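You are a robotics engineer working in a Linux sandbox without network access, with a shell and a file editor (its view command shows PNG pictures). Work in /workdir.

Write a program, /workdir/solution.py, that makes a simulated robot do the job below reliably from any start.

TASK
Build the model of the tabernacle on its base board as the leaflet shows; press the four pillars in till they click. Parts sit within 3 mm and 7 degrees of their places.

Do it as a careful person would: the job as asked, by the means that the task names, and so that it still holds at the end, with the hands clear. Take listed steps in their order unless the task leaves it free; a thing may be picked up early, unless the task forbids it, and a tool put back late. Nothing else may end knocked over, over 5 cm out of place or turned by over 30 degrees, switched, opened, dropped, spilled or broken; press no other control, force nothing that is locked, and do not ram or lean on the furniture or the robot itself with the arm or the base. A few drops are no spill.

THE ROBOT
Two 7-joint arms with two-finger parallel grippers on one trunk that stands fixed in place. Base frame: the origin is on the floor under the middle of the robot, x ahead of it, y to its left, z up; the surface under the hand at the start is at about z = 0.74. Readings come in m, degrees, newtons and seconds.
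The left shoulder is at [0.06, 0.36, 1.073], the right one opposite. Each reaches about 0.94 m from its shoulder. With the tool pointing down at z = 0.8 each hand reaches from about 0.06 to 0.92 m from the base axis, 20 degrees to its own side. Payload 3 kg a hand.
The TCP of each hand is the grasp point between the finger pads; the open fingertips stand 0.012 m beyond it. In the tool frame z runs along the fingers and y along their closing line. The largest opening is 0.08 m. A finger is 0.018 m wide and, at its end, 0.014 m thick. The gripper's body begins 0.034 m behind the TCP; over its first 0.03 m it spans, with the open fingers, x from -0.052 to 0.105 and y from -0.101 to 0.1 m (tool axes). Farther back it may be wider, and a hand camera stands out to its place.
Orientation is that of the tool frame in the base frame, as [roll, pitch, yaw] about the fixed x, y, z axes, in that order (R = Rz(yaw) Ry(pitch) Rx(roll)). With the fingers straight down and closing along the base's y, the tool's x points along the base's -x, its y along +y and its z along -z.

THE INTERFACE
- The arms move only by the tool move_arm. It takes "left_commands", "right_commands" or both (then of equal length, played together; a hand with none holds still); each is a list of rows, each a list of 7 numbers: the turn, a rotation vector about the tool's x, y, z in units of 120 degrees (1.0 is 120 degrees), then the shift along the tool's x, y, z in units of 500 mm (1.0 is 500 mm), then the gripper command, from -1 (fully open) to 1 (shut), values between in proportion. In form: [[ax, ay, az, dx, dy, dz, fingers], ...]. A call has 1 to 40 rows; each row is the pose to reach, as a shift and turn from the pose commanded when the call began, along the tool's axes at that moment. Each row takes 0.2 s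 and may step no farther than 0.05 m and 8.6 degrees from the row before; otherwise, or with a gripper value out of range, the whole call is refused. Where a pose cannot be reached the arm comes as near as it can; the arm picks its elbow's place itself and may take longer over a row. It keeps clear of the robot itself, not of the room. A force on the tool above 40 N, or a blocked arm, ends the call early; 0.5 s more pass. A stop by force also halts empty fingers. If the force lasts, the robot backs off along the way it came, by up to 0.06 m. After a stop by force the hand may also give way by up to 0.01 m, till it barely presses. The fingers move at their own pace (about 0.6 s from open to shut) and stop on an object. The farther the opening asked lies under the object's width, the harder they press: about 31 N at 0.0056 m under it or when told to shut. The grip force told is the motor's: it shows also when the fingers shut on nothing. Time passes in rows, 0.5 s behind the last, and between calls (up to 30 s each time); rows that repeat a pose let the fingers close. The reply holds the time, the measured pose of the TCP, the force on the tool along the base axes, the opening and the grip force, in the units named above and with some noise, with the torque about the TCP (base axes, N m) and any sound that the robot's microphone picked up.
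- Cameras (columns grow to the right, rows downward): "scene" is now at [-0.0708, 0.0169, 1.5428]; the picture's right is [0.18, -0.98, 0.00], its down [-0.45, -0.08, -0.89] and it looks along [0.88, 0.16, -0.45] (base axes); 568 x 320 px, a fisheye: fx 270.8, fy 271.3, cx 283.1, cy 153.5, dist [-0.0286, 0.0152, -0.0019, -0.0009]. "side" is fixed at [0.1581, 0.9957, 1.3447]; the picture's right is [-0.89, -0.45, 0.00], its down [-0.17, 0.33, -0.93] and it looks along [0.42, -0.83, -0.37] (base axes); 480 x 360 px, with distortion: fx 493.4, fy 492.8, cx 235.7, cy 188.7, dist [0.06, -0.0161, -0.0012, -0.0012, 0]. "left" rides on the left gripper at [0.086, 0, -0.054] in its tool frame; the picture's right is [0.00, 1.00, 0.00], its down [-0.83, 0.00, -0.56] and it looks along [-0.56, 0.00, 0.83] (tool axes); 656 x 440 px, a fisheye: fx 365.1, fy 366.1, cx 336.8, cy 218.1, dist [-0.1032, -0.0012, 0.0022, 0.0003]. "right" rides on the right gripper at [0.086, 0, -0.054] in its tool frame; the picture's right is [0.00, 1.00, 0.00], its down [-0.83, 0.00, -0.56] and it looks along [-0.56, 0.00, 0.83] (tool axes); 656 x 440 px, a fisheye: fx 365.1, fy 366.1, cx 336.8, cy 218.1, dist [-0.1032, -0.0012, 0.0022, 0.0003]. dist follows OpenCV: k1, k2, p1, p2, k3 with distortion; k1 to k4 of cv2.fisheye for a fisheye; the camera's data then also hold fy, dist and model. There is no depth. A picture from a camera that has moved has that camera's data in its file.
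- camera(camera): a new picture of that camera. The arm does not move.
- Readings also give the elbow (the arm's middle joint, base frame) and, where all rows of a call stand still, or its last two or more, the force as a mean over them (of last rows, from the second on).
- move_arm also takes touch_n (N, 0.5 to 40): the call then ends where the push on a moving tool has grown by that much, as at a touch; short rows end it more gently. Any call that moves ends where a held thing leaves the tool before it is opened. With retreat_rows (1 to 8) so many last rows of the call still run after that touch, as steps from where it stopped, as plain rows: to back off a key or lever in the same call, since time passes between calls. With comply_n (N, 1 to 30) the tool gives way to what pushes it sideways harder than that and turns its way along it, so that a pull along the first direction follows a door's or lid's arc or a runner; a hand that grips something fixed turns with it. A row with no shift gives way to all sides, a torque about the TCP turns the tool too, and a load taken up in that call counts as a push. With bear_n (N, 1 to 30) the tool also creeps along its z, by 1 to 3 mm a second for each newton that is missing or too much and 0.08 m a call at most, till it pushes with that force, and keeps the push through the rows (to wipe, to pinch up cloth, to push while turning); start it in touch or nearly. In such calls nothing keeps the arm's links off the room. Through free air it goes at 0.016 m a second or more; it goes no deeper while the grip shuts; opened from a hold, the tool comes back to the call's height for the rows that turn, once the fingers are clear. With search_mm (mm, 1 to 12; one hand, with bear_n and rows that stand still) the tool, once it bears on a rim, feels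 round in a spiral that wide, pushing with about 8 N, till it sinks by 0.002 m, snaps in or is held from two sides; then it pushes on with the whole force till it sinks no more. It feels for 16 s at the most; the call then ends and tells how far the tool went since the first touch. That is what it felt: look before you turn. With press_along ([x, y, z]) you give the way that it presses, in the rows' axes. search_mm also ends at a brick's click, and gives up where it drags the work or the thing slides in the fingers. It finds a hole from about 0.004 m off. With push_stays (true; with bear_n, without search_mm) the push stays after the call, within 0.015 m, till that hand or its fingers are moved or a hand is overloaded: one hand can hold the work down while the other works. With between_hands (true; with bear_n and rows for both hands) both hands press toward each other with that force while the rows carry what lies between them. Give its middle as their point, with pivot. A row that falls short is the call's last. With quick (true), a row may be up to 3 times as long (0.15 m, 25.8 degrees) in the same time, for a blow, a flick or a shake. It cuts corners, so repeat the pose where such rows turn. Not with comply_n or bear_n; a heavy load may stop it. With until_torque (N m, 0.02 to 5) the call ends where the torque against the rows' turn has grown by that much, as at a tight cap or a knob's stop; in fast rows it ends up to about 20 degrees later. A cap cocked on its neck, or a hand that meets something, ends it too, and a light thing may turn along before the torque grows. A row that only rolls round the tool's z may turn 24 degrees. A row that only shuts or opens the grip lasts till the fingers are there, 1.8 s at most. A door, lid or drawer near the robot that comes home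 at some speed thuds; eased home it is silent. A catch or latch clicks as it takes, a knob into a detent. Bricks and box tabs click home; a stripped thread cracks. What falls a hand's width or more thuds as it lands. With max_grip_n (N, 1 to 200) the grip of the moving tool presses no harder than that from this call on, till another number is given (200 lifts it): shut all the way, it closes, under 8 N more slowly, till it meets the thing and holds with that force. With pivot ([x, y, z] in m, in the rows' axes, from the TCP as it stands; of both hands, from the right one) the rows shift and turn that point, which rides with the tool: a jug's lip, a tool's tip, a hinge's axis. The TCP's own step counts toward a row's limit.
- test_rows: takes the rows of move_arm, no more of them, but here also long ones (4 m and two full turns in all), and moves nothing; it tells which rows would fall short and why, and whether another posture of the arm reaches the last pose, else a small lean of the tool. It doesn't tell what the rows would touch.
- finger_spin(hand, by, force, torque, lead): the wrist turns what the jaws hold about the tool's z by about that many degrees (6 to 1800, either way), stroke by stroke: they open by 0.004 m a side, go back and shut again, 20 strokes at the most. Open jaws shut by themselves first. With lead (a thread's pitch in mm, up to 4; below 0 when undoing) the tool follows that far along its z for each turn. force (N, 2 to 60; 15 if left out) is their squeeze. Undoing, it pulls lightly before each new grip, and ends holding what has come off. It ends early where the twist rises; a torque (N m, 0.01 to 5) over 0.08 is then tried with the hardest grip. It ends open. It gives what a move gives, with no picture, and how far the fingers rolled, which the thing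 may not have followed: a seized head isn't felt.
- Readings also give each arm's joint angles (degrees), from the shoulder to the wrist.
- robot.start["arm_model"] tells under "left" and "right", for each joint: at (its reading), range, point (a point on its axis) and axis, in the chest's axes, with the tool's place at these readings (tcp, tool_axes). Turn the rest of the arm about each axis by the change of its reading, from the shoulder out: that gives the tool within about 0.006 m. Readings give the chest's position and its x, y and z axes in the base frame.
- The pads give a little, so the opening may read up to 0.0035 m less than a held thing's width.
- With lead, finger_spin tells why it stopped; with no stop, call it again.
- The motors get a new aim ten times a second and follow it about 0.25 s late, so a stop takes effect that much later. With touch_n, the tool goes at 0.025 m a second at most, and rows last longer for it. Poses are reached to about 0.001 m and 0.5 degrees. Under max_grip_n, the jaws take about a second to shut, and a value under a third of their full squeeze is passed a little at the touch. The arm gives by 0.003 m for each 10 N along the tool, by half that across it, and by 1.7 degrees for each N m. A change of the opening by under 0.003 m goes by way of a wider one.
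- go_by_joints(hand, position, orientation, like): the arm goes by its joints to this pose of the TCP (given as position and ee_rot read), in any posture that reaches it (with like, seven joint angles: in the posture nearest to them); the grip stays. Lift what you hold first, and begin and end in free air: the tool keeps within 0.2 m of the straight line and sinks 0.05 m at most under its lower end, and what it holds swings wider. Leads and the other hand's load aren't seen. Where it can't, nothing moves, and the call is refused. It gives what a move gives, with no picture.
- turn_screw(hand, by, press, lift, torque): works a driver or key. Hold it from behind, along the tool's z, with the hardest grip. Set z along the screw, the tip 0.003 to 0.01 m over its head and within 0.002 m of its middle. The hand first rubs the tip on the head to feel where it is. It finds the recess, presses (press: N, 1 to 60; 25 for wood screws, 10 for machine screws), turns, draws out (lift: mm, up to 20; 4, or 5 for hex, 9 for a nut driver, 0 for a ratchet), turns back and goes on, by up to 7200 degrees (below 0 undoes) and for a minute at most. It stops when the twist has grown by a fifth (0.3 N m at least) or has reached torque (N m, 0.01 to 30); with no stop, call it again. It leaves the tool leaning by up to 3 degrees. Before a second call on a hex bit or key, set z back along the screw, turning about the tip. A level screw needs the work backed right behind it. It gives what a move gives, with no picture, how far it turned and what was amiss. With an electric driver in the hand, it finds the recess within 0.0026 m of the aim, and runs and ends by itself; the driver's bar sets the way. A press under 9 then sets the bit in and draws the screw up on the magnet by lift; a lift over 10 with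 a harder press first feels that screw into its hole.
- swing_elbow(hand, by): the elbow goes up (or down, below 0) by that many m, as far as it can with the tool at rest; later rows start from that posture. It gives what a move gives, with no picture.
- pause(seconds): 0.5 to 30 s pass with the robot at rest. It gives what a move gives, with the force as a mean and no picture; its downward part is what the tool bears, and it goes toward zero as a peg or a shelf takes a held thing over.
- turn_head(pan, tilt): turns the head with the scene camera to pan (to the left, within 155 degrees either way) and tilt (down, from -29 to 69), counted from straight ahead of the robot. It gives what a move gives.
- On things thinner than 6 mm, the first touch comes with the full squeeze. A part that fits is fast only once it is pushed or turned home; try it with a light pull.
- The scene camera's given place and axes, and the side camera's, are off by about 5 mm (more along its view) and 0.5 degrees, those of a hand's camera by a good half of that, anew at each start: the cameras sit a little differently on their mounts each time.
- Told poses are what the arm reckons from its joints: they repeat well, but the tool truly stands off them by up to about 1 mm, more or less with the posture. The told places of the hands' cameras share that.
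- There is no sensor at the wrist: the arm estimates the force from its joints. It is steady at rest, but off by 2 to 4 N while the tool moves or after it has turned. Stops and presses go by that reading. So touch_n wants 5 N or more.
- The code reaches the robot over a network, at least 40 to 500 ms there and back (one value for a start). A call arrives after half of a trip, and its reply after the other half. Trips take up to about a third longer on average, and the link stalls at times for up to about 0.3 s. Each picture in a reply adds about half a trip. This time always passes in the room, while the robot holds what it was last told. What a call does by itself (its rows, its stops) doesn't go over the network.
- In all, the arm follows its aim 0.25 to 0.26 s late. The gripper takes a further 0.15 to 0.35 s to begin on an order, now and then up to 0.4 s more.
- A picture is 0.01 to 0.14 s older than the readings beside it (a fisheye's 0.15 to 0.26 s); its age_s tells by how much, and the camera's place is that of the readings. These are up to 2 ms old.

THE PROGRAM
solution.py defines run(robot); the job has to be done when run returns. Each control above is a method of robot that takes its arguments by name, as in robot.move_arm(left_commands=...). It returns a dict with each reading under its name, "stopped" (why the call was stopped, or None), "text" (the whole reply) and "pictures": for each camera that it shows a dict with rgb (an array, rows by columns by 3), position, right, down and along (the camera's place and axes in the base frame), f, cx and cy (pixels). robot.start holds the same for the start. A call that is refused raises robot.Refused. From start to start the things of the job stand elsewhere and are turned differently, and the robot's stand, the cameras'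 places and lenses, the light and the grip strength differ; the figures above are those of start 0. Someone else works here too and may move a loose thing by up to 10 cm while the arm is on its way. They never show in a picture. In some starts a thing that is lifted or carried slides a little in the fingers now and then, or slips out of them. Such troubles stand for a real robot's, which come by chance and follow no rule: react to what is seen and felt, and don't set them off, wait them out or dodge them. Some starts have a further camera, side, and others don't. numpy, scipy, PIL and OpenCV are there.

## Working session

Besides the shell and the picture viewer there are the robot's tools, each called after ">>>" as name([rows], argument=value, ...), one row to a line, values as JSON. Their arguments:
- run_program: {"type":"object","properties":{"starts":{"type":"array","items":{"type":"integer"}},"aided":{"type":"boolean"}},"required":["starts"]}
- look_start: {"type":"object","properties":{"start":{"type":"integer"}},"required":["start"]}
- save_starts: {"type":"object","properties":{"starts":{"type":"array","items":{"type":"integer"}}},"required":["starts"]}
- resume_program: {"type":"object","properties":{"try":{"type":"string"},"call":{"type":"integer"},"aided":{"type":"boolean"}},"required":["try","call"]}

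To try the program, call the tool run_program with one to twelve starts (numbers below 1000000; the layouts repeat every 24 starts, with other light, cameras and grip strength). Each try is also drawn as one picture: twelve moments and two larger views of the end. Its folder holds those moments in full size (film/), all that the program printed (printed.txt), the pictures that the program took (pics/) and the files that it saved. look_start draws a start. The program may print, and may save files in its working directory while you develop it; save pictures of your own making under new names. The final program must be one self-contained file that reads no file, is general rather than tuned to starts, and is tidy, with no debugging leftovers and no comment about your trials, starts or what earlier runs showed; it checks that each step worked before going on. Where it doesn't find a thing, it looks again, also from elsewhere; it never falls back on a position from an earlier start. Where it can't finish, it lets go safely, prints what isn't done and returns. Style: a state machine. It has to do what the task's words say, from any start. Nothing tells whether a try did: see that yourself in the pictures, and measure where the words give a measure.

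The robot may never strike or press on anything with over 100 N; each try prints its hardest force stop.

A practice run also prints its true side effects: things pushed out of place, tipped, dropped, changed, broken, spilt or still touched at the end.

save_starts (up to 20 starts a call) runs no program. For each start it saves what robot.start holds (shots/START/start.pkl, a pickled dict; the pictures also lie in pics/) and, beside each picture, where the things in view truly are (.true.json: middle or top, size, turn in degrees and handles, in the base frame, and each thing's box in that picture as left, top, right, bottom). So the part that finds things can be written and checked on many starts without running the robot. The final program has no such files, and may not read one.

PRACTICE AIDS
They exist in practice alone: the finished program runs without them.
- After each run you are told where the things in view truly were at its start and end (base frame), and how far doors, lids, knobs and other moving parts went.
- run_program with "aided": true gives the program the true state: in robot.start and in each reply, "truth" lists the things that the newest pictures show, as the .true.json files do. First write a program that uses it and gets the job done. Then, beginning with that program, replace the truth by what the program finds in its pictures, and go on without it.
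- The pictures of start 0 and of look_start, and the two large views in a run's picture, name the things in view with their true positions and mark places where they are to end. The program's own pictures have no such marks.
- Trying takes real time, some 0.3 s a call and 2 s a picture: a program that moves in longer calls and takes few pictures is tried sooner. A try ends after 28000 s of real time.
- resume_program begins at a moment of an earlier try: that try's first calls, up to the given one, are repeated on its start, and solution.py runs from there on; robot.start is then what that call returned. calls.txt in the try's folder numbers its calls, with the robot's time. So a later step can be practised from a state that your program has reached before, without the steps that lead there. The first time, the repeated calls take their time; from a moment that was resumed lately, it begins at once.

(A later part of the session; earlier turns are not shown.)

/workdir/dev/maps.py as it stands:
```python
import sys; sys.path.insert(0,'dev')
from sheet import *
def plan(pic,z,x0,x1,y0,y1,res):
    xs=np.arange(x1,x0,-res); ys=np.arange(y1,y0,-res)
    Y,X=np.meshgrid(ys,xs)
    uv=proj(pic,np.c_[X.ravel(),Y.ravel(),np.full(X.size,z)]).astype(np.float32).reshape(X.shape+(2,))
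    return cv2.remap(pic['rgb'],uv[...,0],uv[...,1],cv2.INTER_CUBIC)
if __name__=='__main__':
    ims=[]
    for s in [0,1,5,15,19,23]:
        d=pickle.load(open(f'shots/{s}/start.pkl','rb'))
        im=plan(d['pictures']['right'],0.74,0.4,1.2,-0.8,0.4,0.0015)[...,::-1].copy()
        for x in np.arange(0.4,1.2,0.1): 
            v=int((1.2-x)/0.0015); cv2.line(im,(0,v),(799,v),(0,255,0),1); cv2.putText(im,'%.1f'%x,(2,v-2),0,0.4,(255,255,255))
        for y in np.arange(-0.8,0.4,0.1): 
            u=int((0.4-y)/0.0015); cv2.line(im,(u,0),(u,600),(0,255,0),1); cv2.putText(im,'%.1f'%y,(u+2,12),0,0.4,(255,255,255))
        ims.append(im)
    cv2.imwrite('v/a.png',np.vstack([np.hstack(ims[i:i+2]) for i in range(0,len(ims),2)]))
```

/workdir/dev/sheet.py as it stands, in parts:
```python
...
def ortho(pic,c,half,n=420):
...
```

View /workdir/v/a.png

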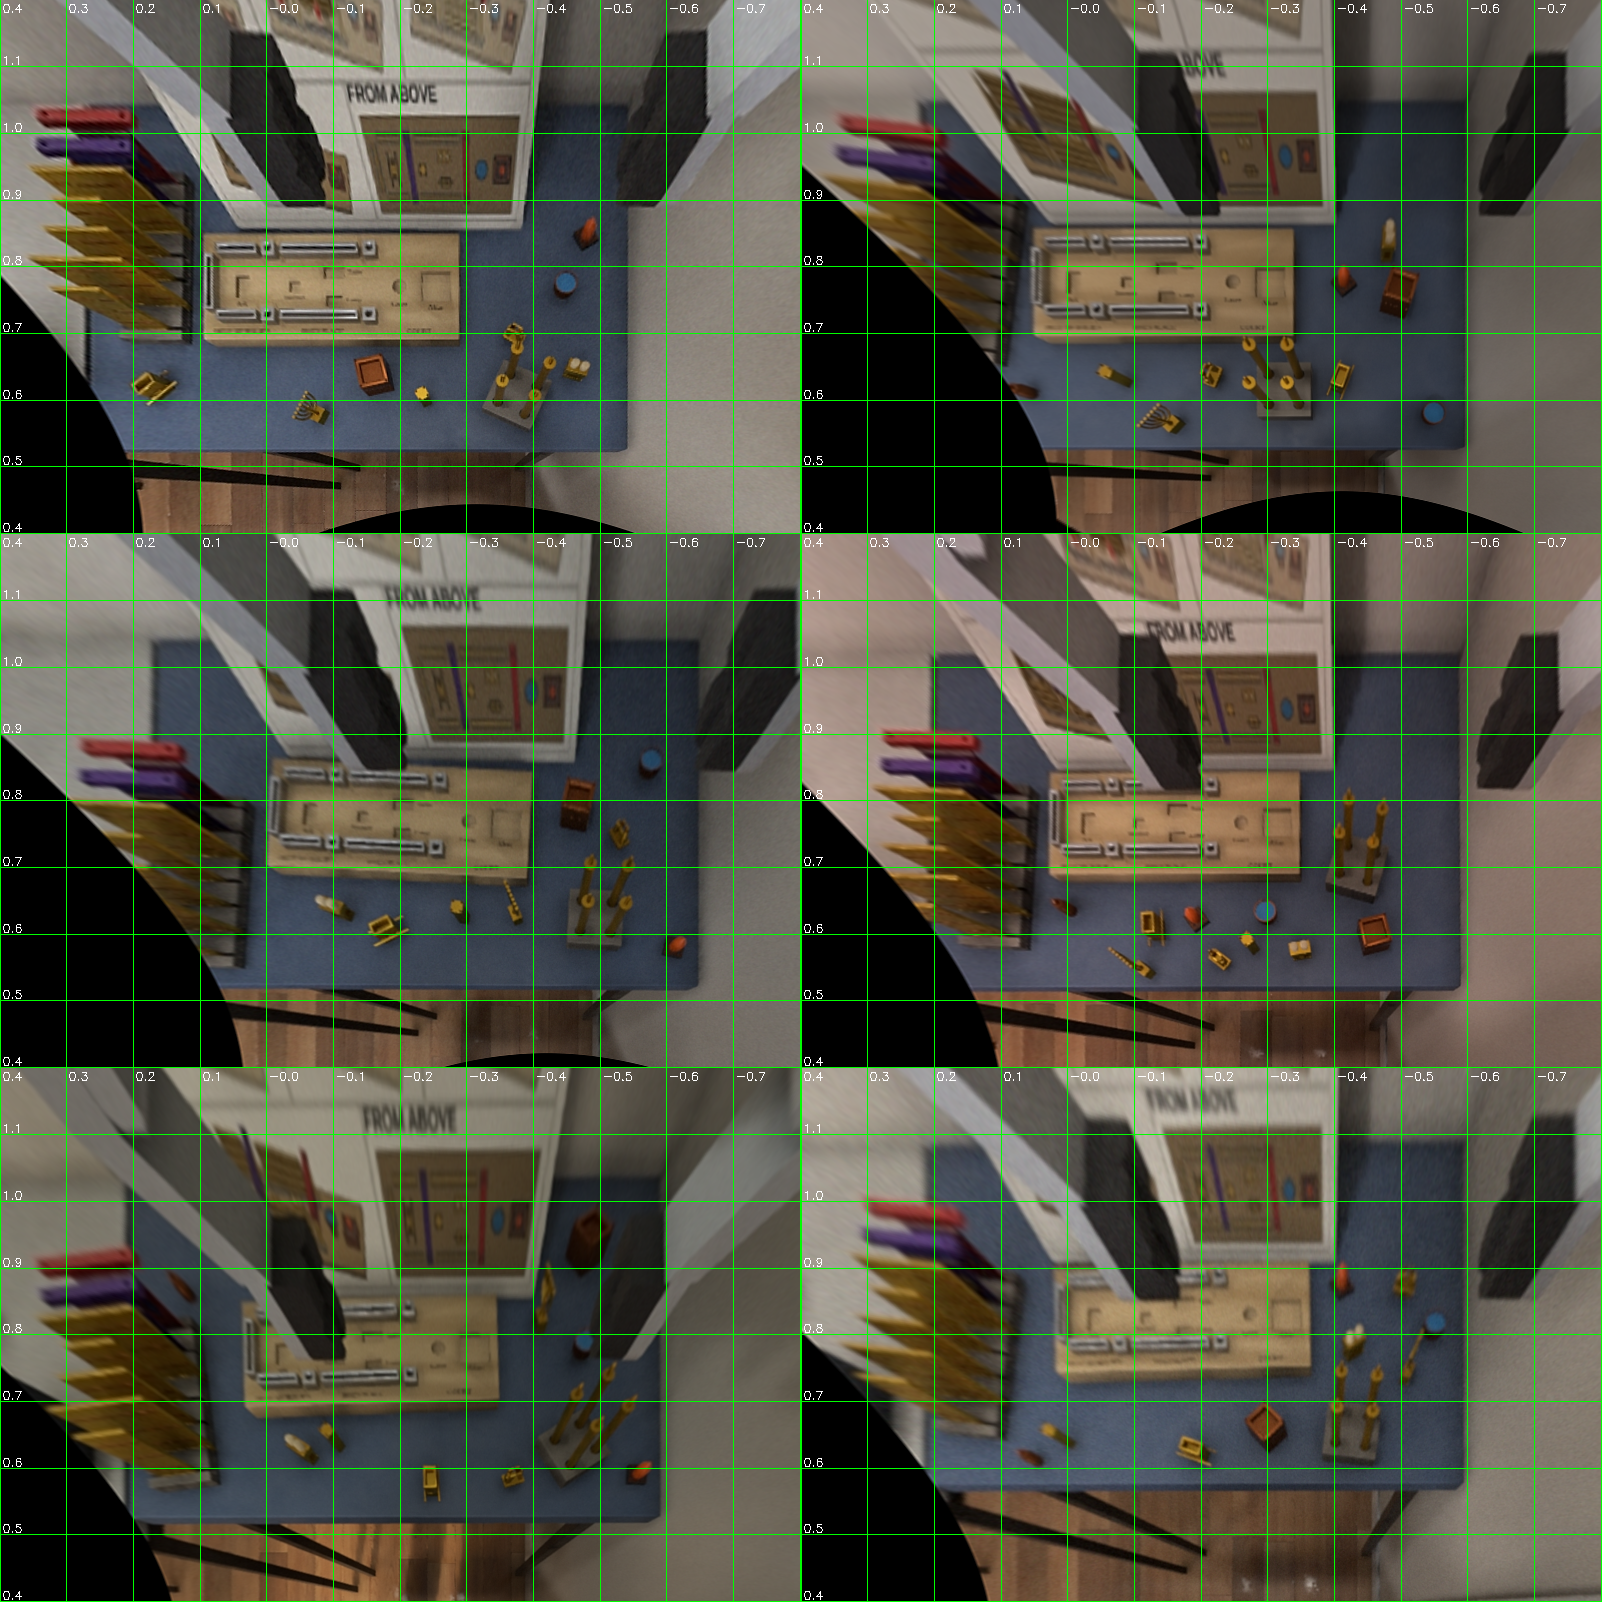

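```bash
cd /workdir
cat > dev/base.py <<'E'
import numpy as np, cv2, pickle, time
from scipy.spatial.transform import Rotation as Rot
np.set_printoptions(precision=4, suppress=True, linewidth=200)
def rpy(R): return [float(x) for x in Rot.from_matrix(R).as_euler('xyz',degrees=True)]
def R_of(e): return Rot.from_euler('xyz',e,degrees=True).as_matrix()
def Rz(a): return Rot.from_euler('z',a,degrees=True).as_matrix()
def Ry(a): return Rot.from_euler('y',a,degrees=True).as_matrix()
def Rx(a): return Rot.from_euler('x',a,degrees=True).as_matrix()
DOWN=np.diag([-1.,1,-1])
CAM=np.array([0.086,0,-0.054])
def skew(a): return np.array([[0,-a[2],a[1]],[a[2],0,-a[0]],[-a[1],a[0],0]])
class Kin:
    def __init__(s,start,side):
        m=start['arm_model'][side]; c=np.array(start['chest position'])
        s.at=np.radians(m['at']); s.lim=np.radians(m['range']); s.pt=np.array(m['point'])+c; s.ax=np.array(m['axis']); s.ax/=np.linalg.norm(s.ax,axis=1)[:,None]
        s.tcp=np.array(m['tcp'])+c; s.R=np.array(m['tool_axes']).T; s.K=[skew(a) for a in s.ax]
    def fk(s,q):
        q=np.atleast_2d(q); n=len(q)
        R=np.tile(np.eye(3),(n,1,1)); t=np.zeros((n,3)); P=[];A=[]
        for i in range(7):
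            P.append(R@s.pt[i]+t); A.append(R@s.ax[i])
            d=(q[:,i]-s.at[i])[:,None,None]
            R=R@(np.eye(3)+np.sin(d)*s.K[i]+(1-np.cos(d))*(s.K[i]@s.K[i])); t=P[-1]-R@s.pt[i]
        return R@s.tcp+t,R@s.R,np.stack(P,1),np.stack(A,1)
    def ik(s,p,R,q,it=40):
        q=np.array(q,float)
        for _ in range(it):
            tp,tR,P,A=s.fk(q)
            e=np.c_[p-tp,0.3*Rot.from_matrix(R@tR.transpose(0,2,1)).as_rotvec()]
            J=np.concatenate([np.cross(A,tp[:,None]-P),0.3*A],2).transpose(0,2,1)
            dq=(J.transpose(0,2,1)@np.linalg.solve(J@J.transpose(0,2,1)+2e-4*np.eye(6),e[...,None]))[...,0]
            dq/=np.maximum(1,np.abs(dq).max(1)/0.4)[:,None]
            q=np.clip(q+dq,s.lim[:,0]+0.05,s.lim[:,1]-0.05)
        return q,np.linalg.norm(e,axis=1)
class Arm:
    def __init__(s,robot,side):
        s.r=robot; s.side=side; s.g=-1.; s.take(robot.start); s.sync(); s.kin=Kin(robot.start,side)
    def take(s,rep):
        s.rep=rep; s.p=np.array(rep[s.side+'_position']); s.R=R_of(rep[s.side+'_ee_rot'])
        s.F=np.array(rep[s.side+'_ft_force']); s.gap=rep[s.side+'_finger_gap']; s.q=np.radians(rep[s.side+'_joint angles'])
    def sync(s): s.cp=s.p.copy(); s.cR=s.R.copy()
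    def move(s,p,R=None,g=None,step=0.04,astep=8,hold=0,**kw):
        p=np.array(p,float); R=s.cR if R is None else R
        if g is not None: s.g=g
        while True:
            d=s.cR.T@(p-s.cp); rv=Rot.from_matrix(s.cR.T@R).as_rotvec(degrees=True)
            n=max(1,int(np.ceil(max(np.linalg.norm(d)/step,np.linalg.norm(rv)/astep))))
            m=min(n,40-hold)
            rows=[list(rv*(k/n)/120)+list(d*(k/n)/0.5)+[s.g] for k in range(1,m+1)]
            rows+= [rows[-1]]*hold
            rep=s.r.move_arm(**{s.side+'_commands':[[float(x) for x in r] for r in rows]},**kw)
            s.take(rep)
            if rep['stopped']:
                print('stopped',rep['stopped']); s.sync(); return rep
            s.cp=s.cp+s.cR@d*(m/n); s.cR=s.cR@Rot.from_rotvec(rv*m/n,degrees=True).as_matrix()
            if m==n: return rep
    def posture(s,p,R):
        seeds=np.radians([[a,35,-a*0.8+b,110,0,40,c] for a in (-10,15,40,60) for b in (0,20) for c in (-160,-90,0,80)])
        q,e=s.kin.ik(np.array(p),R,seeds)
        P=s.kin.fk(q)[2]
        cost=1e3*(e>5e-4)+0.3*np.abs(q[:,4])+0.2*np.abs(q[:,2])+0.1*np.abs(q-s.q).sum(1)+20*np.maximum(0,-0.39-P[:,3,1])
        i=np.argmin(cost); return q[i] if cost[i]<1e3 else None
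    def go(s,p,R):
        q=s.posture(p,R)
        if q is None: print('no ik',p); return None
        t0=s.rep['t']; q0=s.q
        try: rep=s.r.go_by_joints(hand=s.side,position=[float(x) for x in p],orientation=rpy(R),like=[float(x) for x in np.degrees(q)])
        except s.r.Refused as e: print('refused',e); return None
        s.take(rep); s.cp=np.array(p,float); s.cR=R
        s.info='dt %.1f dqmax %.0f qerr %.1f perr %s'%(rep['t']-t0,np.degrees(np.abs(q-q0).max()),np.degrees(np.abs(q-s.q).max()),(s.p-p)*1e3)
        if rep['stopped']: print('stopped',rep['stopped']); s.sync()
        return rep
    def look(s,campos,pitch=0,yaw=0):
        R=Rz(yaw)@Ry(-pitch)@DOWN
        return s.go(np.array(campos)-R@CAM,R)
def aim(arm,pt,dist,elev,yaw):
    d=Rz(yaw)@np.array([np.cos(np.radians(elev)),0,-np.sin(np.radians(elev))])
    return arm.look(np.array(pt)-dist*d,pitch=56-elev,yaw=yaw)
SHOTS=[]
def snap(robot,arm,tag,cam=None):
    arm.take(robot.pause(seconds=0.5))
    rep=robot.camera(camera=cam or arm.side)
    p=rep['pictures'][cam or arm.side]
    SHOTS.append(dict(tag=tag,pic=p,p=arm.p.copy(),R=arm.R.copy(),side=arm.side,truth=rep.get('truth'),q=arm.rep[arm.side+'_joint angles'],gap=arm.gap))
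    return p
def dump(name='shots.pkl'): pickle.dump(SHOTS,open(name,'wb'))
E
cat > dev/e3.py <<'E'
def run(robot):
    R=Arm(robot,'right'); L=Arm(robot,'left')
    T={t['name']:t for t in robot.start['truth']}
    t0=time.time()
    def shot(A,tag,c,dist,el,yaw):
        if aim(A,c,dist,el,yaw) is not None:
            snap(robot,A,(tag,el,yaw,tuple(c))); print(len(SHOTS)-1,tag,el,yaw,A.info,'%.0f'%(time.time()-t0))
    L.go([0.5,0.45,1.05],DOWN)
    b=np.array(T['model base board']['centre'])
    for u,el,yaw in [(0,56,0),(0.1,56,0),(-0.1,56,0),(0.1,75,30),(0,75,0),(-0.1,75,-30),(-0.08,56,-60),(0,56,-90),(0.12,56,-45),(0.12,56,45),(0.08,56,90),(-0.05,56,90),(-0.08,45,45),(-0.1,35,0),(0.05,35,0)]:
        shot(R,'board',b+[-0.01,u,0.005],0.16,el,yaw)
    h=np.array([0.685,-0.435,0.79])
    R.go([0.6,-0.35,0.97],DOWN)
    for el,yaw,d in [(56,0,0.17),(80,0,0.17),(56,-45,0.17),(56,-90,0.17),(35,-70,0.19),(35,-30,0.19),(35,-10,0.19)]:
        shot(R,'holder',h,d,el,yaw)
    R.go([0.6,-0.35,1.0],DOWN)
    R.go([0.45,-0.35,1.05],DOWN)
    r=np.array(T['end wall panel']['centre'])
    for dx,el,yaw,d in [(-0.05,56,0,0.18),(-0.07,30,0,0.2),(0.12,56,0,0.16),(0.12,75,0,0.16),(0.12,56,-45,0.16),(0.12,56,-90,0.16),(0.12,30,-90,0.19),(0.03,30,-90,0.19),(-0.05,30,-90,0.19),(-0.05,30,-45,0.19),(0.03,75,-90,0.18)]:
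        shot(L,'rack',r+[dx,0,0],d,el,yaw)
    for u,el,yaw in [(0.1,56,0),(0.1,56,-45),(0.1,45,-80),(0.05,40,-30),(0.12,56,30)]:
        shot(L,'board',b+[-0.01,u,0.005],0.2,el,yaw)
    # the right hand seen by the left camera
    L.go([0.5,0.3,1.05],DOWN)
    for yaw in (0,45,90,-90):
        R.go([0.6,-0.08,1.0],Rz(yaw)@DOWN)
        aim(L,[0.6,-0.08,1.06],0.32,10,-90); snap(robot,R,('hand',yaw),'left')
    dump()
E
cat dev/base.py dev/e3.py > solution.py
```

```text
(no output)
```

>>> run_program(starts=[15], aided=true)

```text
start 15: the program ran to its end; ended at 162 s after 129 calls; force stops 0; side effects: none; picture: runs/007_start15/film.png
truly, at the start (base frame, m): model base board middle [0.76, -0.167, 0.755], turned -90.0 degrees; model ark middle [0.612, -0.133, 0.752], turned 93.0 degrees; winged ark lid middle [0.564, -0.229, 0.753], turned 142.0 degrees; incense altar middle [0.584, -0.277, 0.757], turned -140.0 degrees; showbread table middle [0.576, -0.35, 0.756], turned 100.0 degrees; seven-branched lampstand middle [0.55, -0.116, 0.764], turned 50.0 degrees; laver foot middle [0.643, 0.001, 0.753], turned 175.0 degrees; laver basin middle [0.632, -0.298, 0.749], turned -100.0 degrees; bronze altar middle [0.597, -0.457, 0.757], turned 104.0 degrees; fire grate middle [0.628, -0.191, 0.754], turned -53.0 degrees; end wall panel middle [0.67, 0.105, 0.783], turned -93.0 degrees; short wall panel middle [0.6, 0.108, 0.783], turned -93.0 degrees; short wall panel middle [0.705, 0.103, 0.783], turned -93.0 degrees; long wall panel middle [0.635, 0.107, 0.783], turned -93.0 degrees; long wall panel middle [0.74, 0.102, 0.783], turned -93.0 degrees; purple veil panel middle [0.775, 0.1, 0.78], turned -93.0 degrees
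truly, at the end (base frame, m): model base board middle [0.76, -0.167, 0.755], turned -90.0 degrees; model ark middle [0.612, -0.133, 0.752], turned 93.0 degrees; winged ark lid middle [0.564, -0.229, 0.753], turned 142.0 degrees; incense altar middle [0.584, -0.277, 0.757], turned -140.0 degrees; showbread table middle [0.576, -0.35, 0.756], turned 100.0 degrees; seven-branched lampstand middle [0.55, -0.116, 0.764], turned 50.0 degrees; laver foot middle [0.643, 0.001, 0.753], turned 175.0 degrees; laver basin middle [0.632, -0.298, 0.749], turned -100.0 degrees; bronze altar middle [0.597, -0.457, 0.757], turned 104.0 degrees; fire grate middle [0.628, -0.191, 0.754], turned -53.0 degrees; end wall panel middle [0.67, 0.105, 0.783], turned -93.0 degrees; short wall panel middle [0.6, 0.108, 0.783], turned -93.0 degrees; short wall panel middle [0.705, 0.103, 0.783], turned -93.0 degrees; long wall panel middle [0.635, 0.107, 0.783], turned -93.0 degrees; long wall panel middle [0.74, 0.102, 0.783], turned -93.0 degrees; purple veil panel middle [0.775, 0.1, 0.78], turned -93.0 degrees
 -0.046 ] 7
no ik [ 0.7693 -0.0558  0.8355]
3 board 75 0 dt 2.8 dqmax 66 qerr 1.3 perr [-0.2229  0.5     0.2087] 9
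4 board 75 -30 dt 2.8 dqmax 34 qerr 0.7 perr [ 0.0678 -0.0386 -0.3913] 11
5 board 56 -60 dt 2.7 dqmax 38 qerr 0.7 perr [ 0.1354 -0.3059 -0.346 ] 13
6 board 56 -90 dt 1.9 dqmax 35 qerr 1.0 perr [ 0.2    -0.2709  0.554 ] 15
7 board 56 -45 dt 1.9 dqmax 34 qerr 0.2 perr [-0.2457 -0.1543 -0.346 ] 17
8 board 56 45 dt 3.1 dqmax 90 qerr 1.5 perr [-0.1457  0.2543  0.554 ] 20
9 board 56 90 dt 2.1 dqmax 48 qerr 1.1 perr [-0.5    -0.0291  0.254 ] 22
10 board 56 90 dt 2.2 dqmax 12 qerr 2.0 perr [-0.3     1.4709 -0.146 ] 24
11 board 45 45 dt 1.8 dqmax 31 qerr 0.8 perr [ 0.0203  0.9203 -0.2388] 26
12 board 35 0 dt 3.1 dqmax 57 qerr 0.2 perr [-0.3755 -0.2    -0.0785] 28
13 board 35 0 dt 2.3 dqmax 19 qerr 1.3 perr [ 0.2245 -0.9     0.3215] 30
14 holder 56 0 dt 1.6 dqmax 21 qerr 1.6 perr [ 0.7628  0.7    -0.1364] 33
15 holder 80 0 dt 2.3 dqmax 41 qerr 1.2 perr [0.2191 0.6    0.2935] 35
16 holder 56 -45 dt 2.9 dqmax 44 qerr 0.6 perr [-0.4916 -0.0084 -0.4364] 37
17 holder 56 -90 dt 2.1 dqmax 45 qerr 1.4 perr [ 0.3    -0.4628  0.1636] 39
18 holder 35 -70 dt 1.8 dqmax 34 qerr 1.2 perr [-0.4472  0.1781  0.3142] 40
19 holder 35 -30 dt 2.1 dqmax 43 qerr 0.7 perr [ 0.0966 -0.7996  0.3142] 42
20 holder 35 -10 dt 2.2 dqmax 49 qerr 1.8 perr [-0.2516 -0.1241 -0.0858] 44
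21 rack 56 0 dt 80.6 dqmax 40 qerr 0.9 perr [0.3547 1.1    0.2732] 48
22 rack 30 0 dt 3.3 dqmax 55 qerr 0.4 perr [ 0.5368 -0.4    -0.065 ] 50
23 rack 56 0 dt 3.5 dqmax 80 qerr 0.7 perr [-0.6291  0.5    -0.446 ] 53
no ik [0.8123 0.105  0.8585]
24 rack 56 -45 dt 2.1 dqmax 45 qerr 0.4 perr [ 0.3543 -0.2543 -0.046 ] 54
25 rack 56 -90 dt 2.1 dqmax 45 qerr 1.4 perr [-0.3    -0.0709 -0.346 ] 56
26 rack 30 -90 dt 2.7 dqmax 31 qerr 0.3 perr [0.2    0.3235 0.135 ] 59
27 rack 30 -90 dt 1.8 dqmax 27 qerr 0.4 perr [ 0.3    -0.4765  0.435 ] 61
28 rack 30 -90 dt 1.5 dqmax 19 qerr 0.3 perr [ 0.4    -0.8765  0.335 ] 62
29 rack 30 -45 dt 2.2 dqmax 51 qerr 1.7 perr [-0.0446 -0.6554  0.135 ] 64
30 rack 75 -90 dt 2.7 dqmax 66 qerr 0.6 perr [-0.3    -0.5535  0.0902] 67
31 board 56 0 dt 3.9 dqmax 88 qerr 2.2 perr [0.3386 0.4    0.2925] 69
32 board 56 -45 dt 2.2 dqmax 46 qerr 1.1 perr [0.0706 0.0294 0.8925] 71
33 board 45 -80 dt 2.0 dqmax 42 qerr 0.9 perr [-0.491   0.0117  0.0769] 73
34 board 40 -30 dt 2.5 dqmax 60 qerr 1.2 perr [ 0.1995 -0.128   0.5458] 75
35 board 56 30 dt 2.3 dqmax 57 qerr 1.1 perr [-0.1231 -0.1807 -0.4075] 77
```

```bash
cd /workdir; cat > dev/sheet2.py <<'E'
import sys; sys.path.insert(0,'dev')
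from sheet import *
S=pickle.load(open('runs/007_start15/shots.pkl','rb'))
def mk(out,idx,half,n=520,cols=3):
    ims=[]
    for i in idx:
        s=S[i]
        c=np.array(s['tag'][3]) if len(s['tag'])>2 else np.array([0.6,-0.08,1.1])
        im=ortho(s['pic'],c,half,n)
        ims.append((255*np.clip(im/255*1.25,0,1)**0.8).astype(np.uint8)[...,::-1])
    cv2.imwrite(out,np.vstack([np.hstack(ims[i:i+cols]) for i in range(0,len(ims),cols)]))
mk('v/a.png',[14,15,16,18,19,20],0.075)
mk('v/b.png',[22,23,24,26,28,30],0.1)
mk('v/c.png',[36,37,38,39],0.2,650,2)
E
python3 dev/sheet2.py
```

```text
(no output)
```

View /workdir/v/a.png

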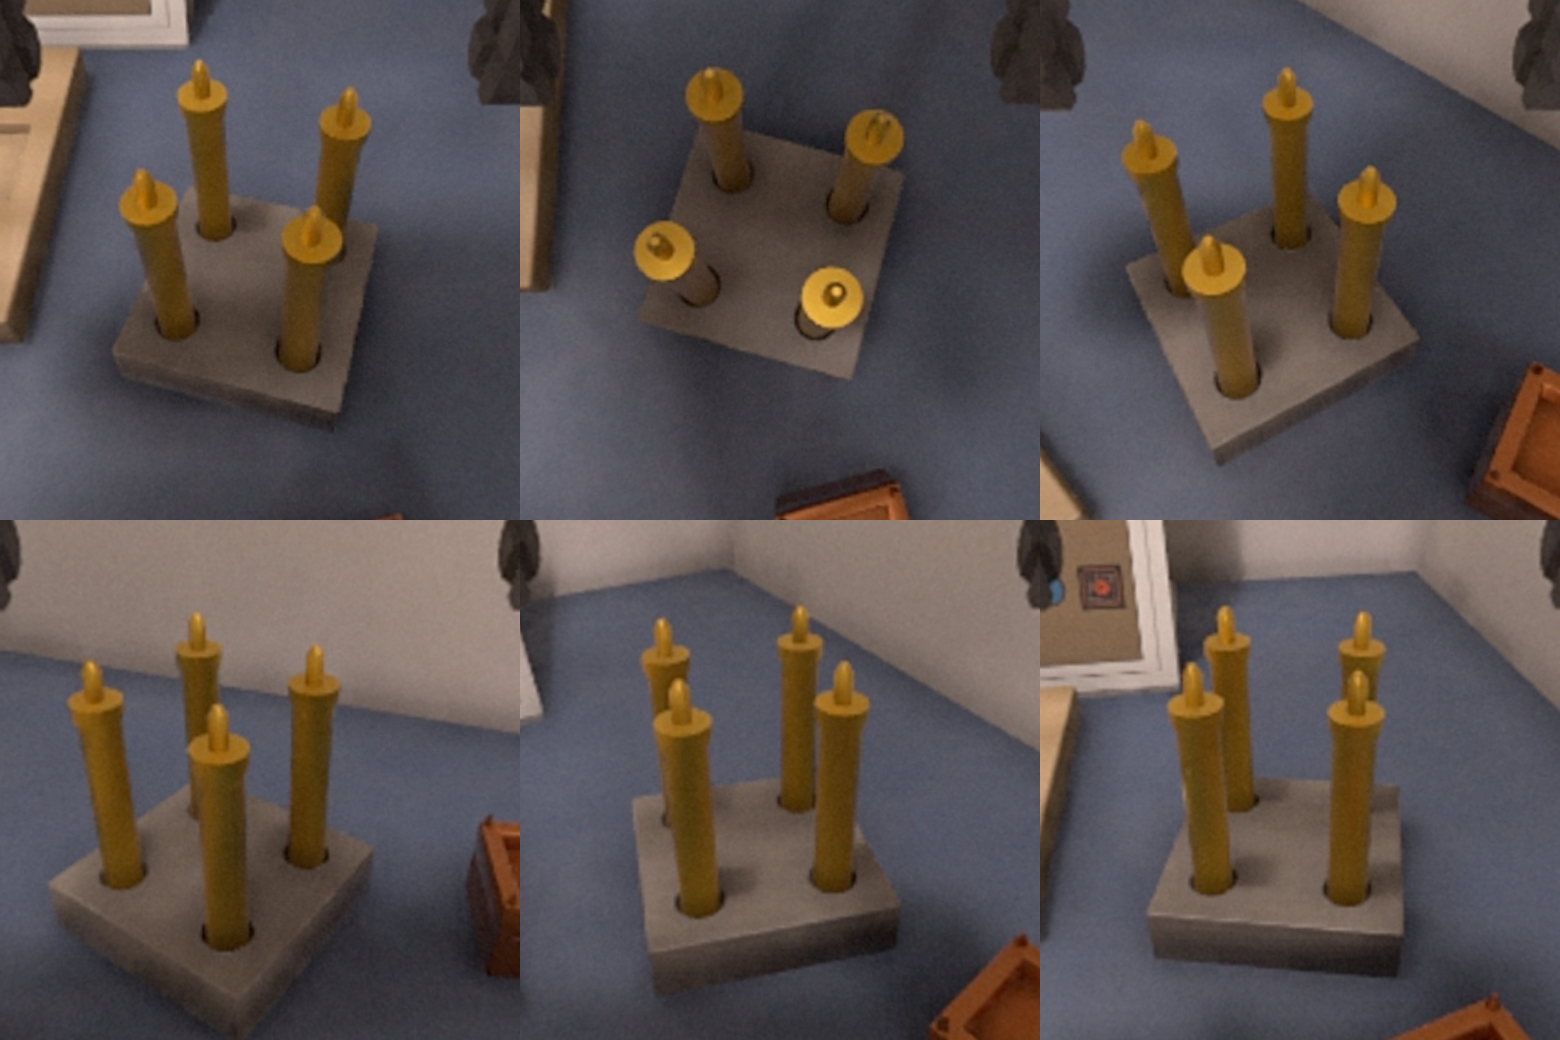

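View /workdir/v/b.png

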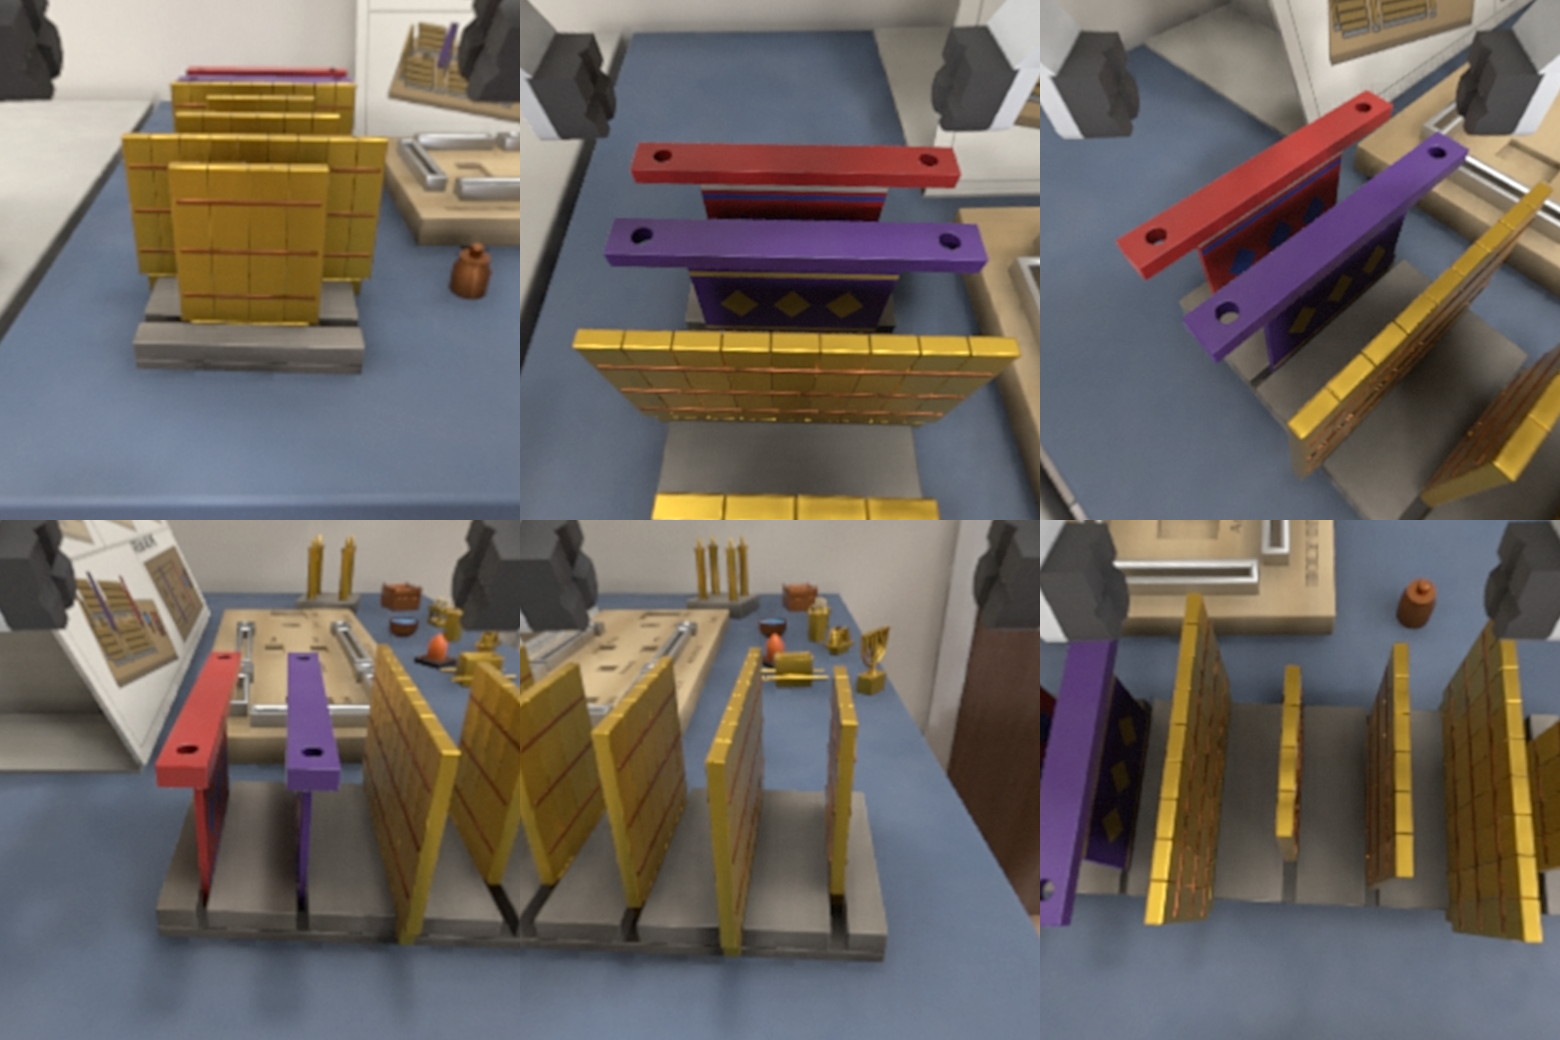

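View /workdir/v/c.png

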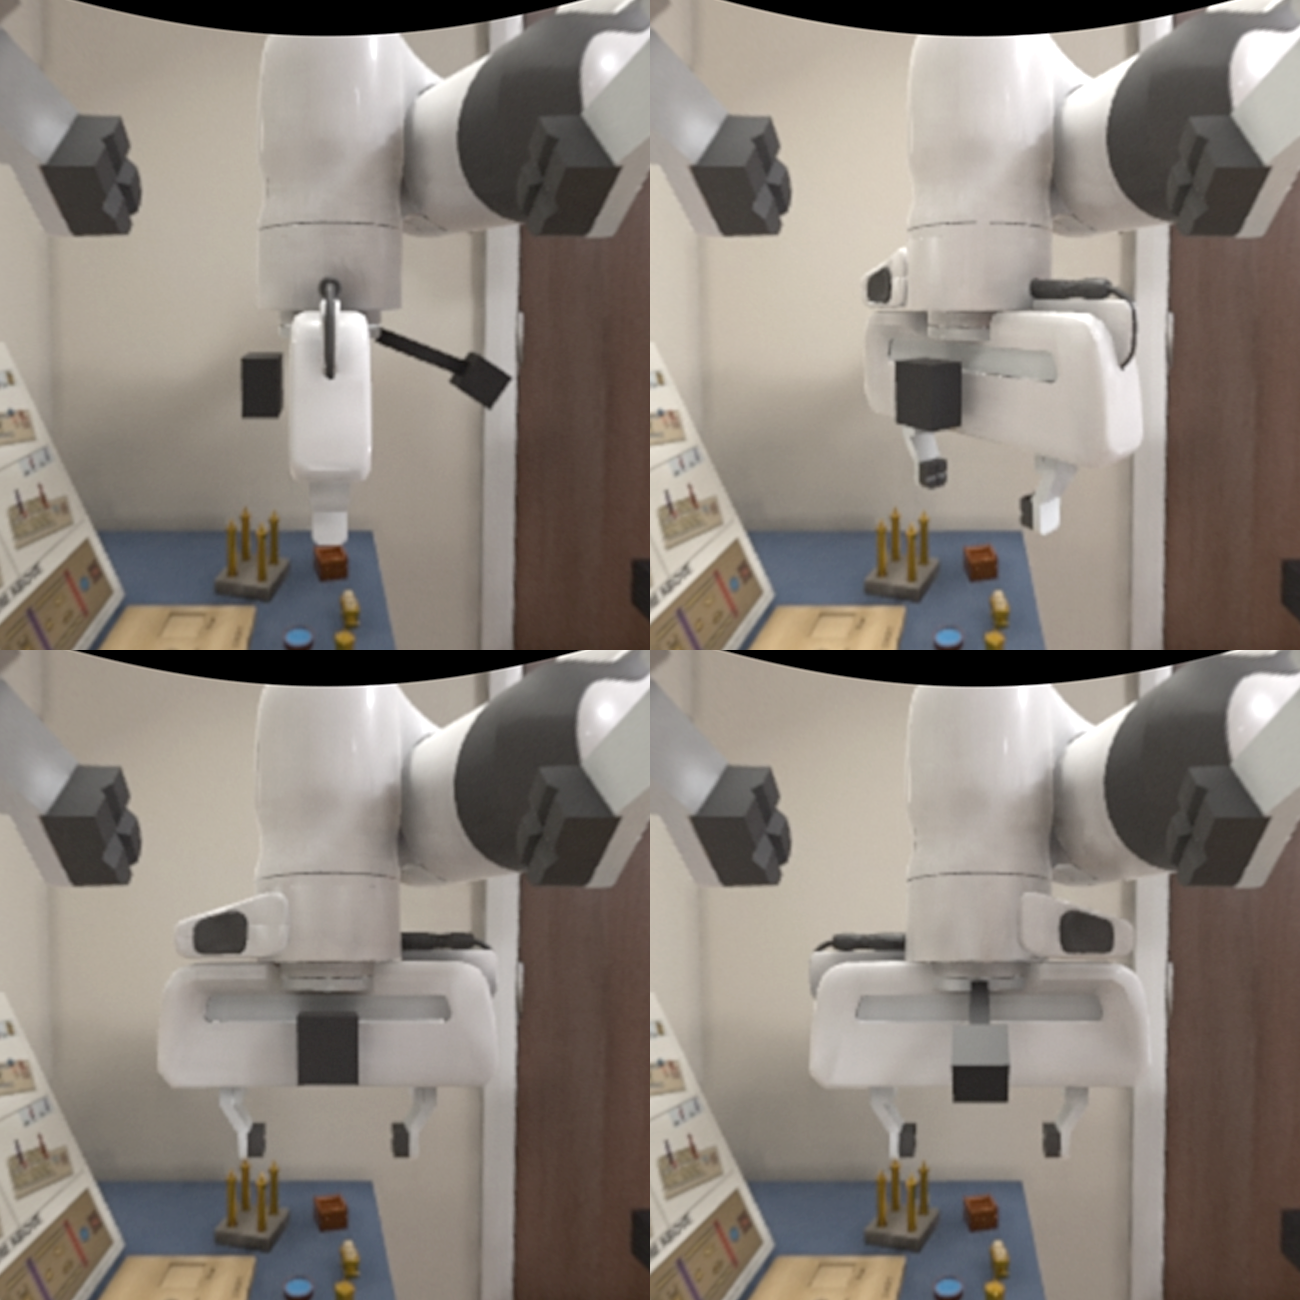

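```bash
cd /workdir; cat > dev/t1.py <<'E'
import sys; sys.path.insert(0,'dev')
from maps import *
S=pickle.load(open('runs/007_start15/shots.pkl','rb'))
ims=[]
for i,z in [(3,0.76),(3,0.77)]:
    res=0.00025
    im=plan(S[i]['pic'],z,0.76-0.085,0.76+0.085,-0.167-0.195,-0.167+0.195,res)[...,::-1].copy()
    for k in range(-19,20):
        u=int((0.195+k*0.01)/res); cv2.line(im,(u,0),(u,12),(0,255,0),1); cv2.putText(im,'%d'%(k*10),(u-12,24),0,0.35,(255,255,255))
    for k in range(-8,9):
        v=int((0.085-k*0.01)/res); cv2.line(im,(0,v),(12,v),(0,255,0),1); cv2.putText(im,'%d'%(k*10),(14,v+3),0,0.35,(255,255,255))
    ims.append(im)
cv2.imwrite('v/a.png',np.vstack(ims))
E
python3 dev/t1.py
```

```text
(no output)
```

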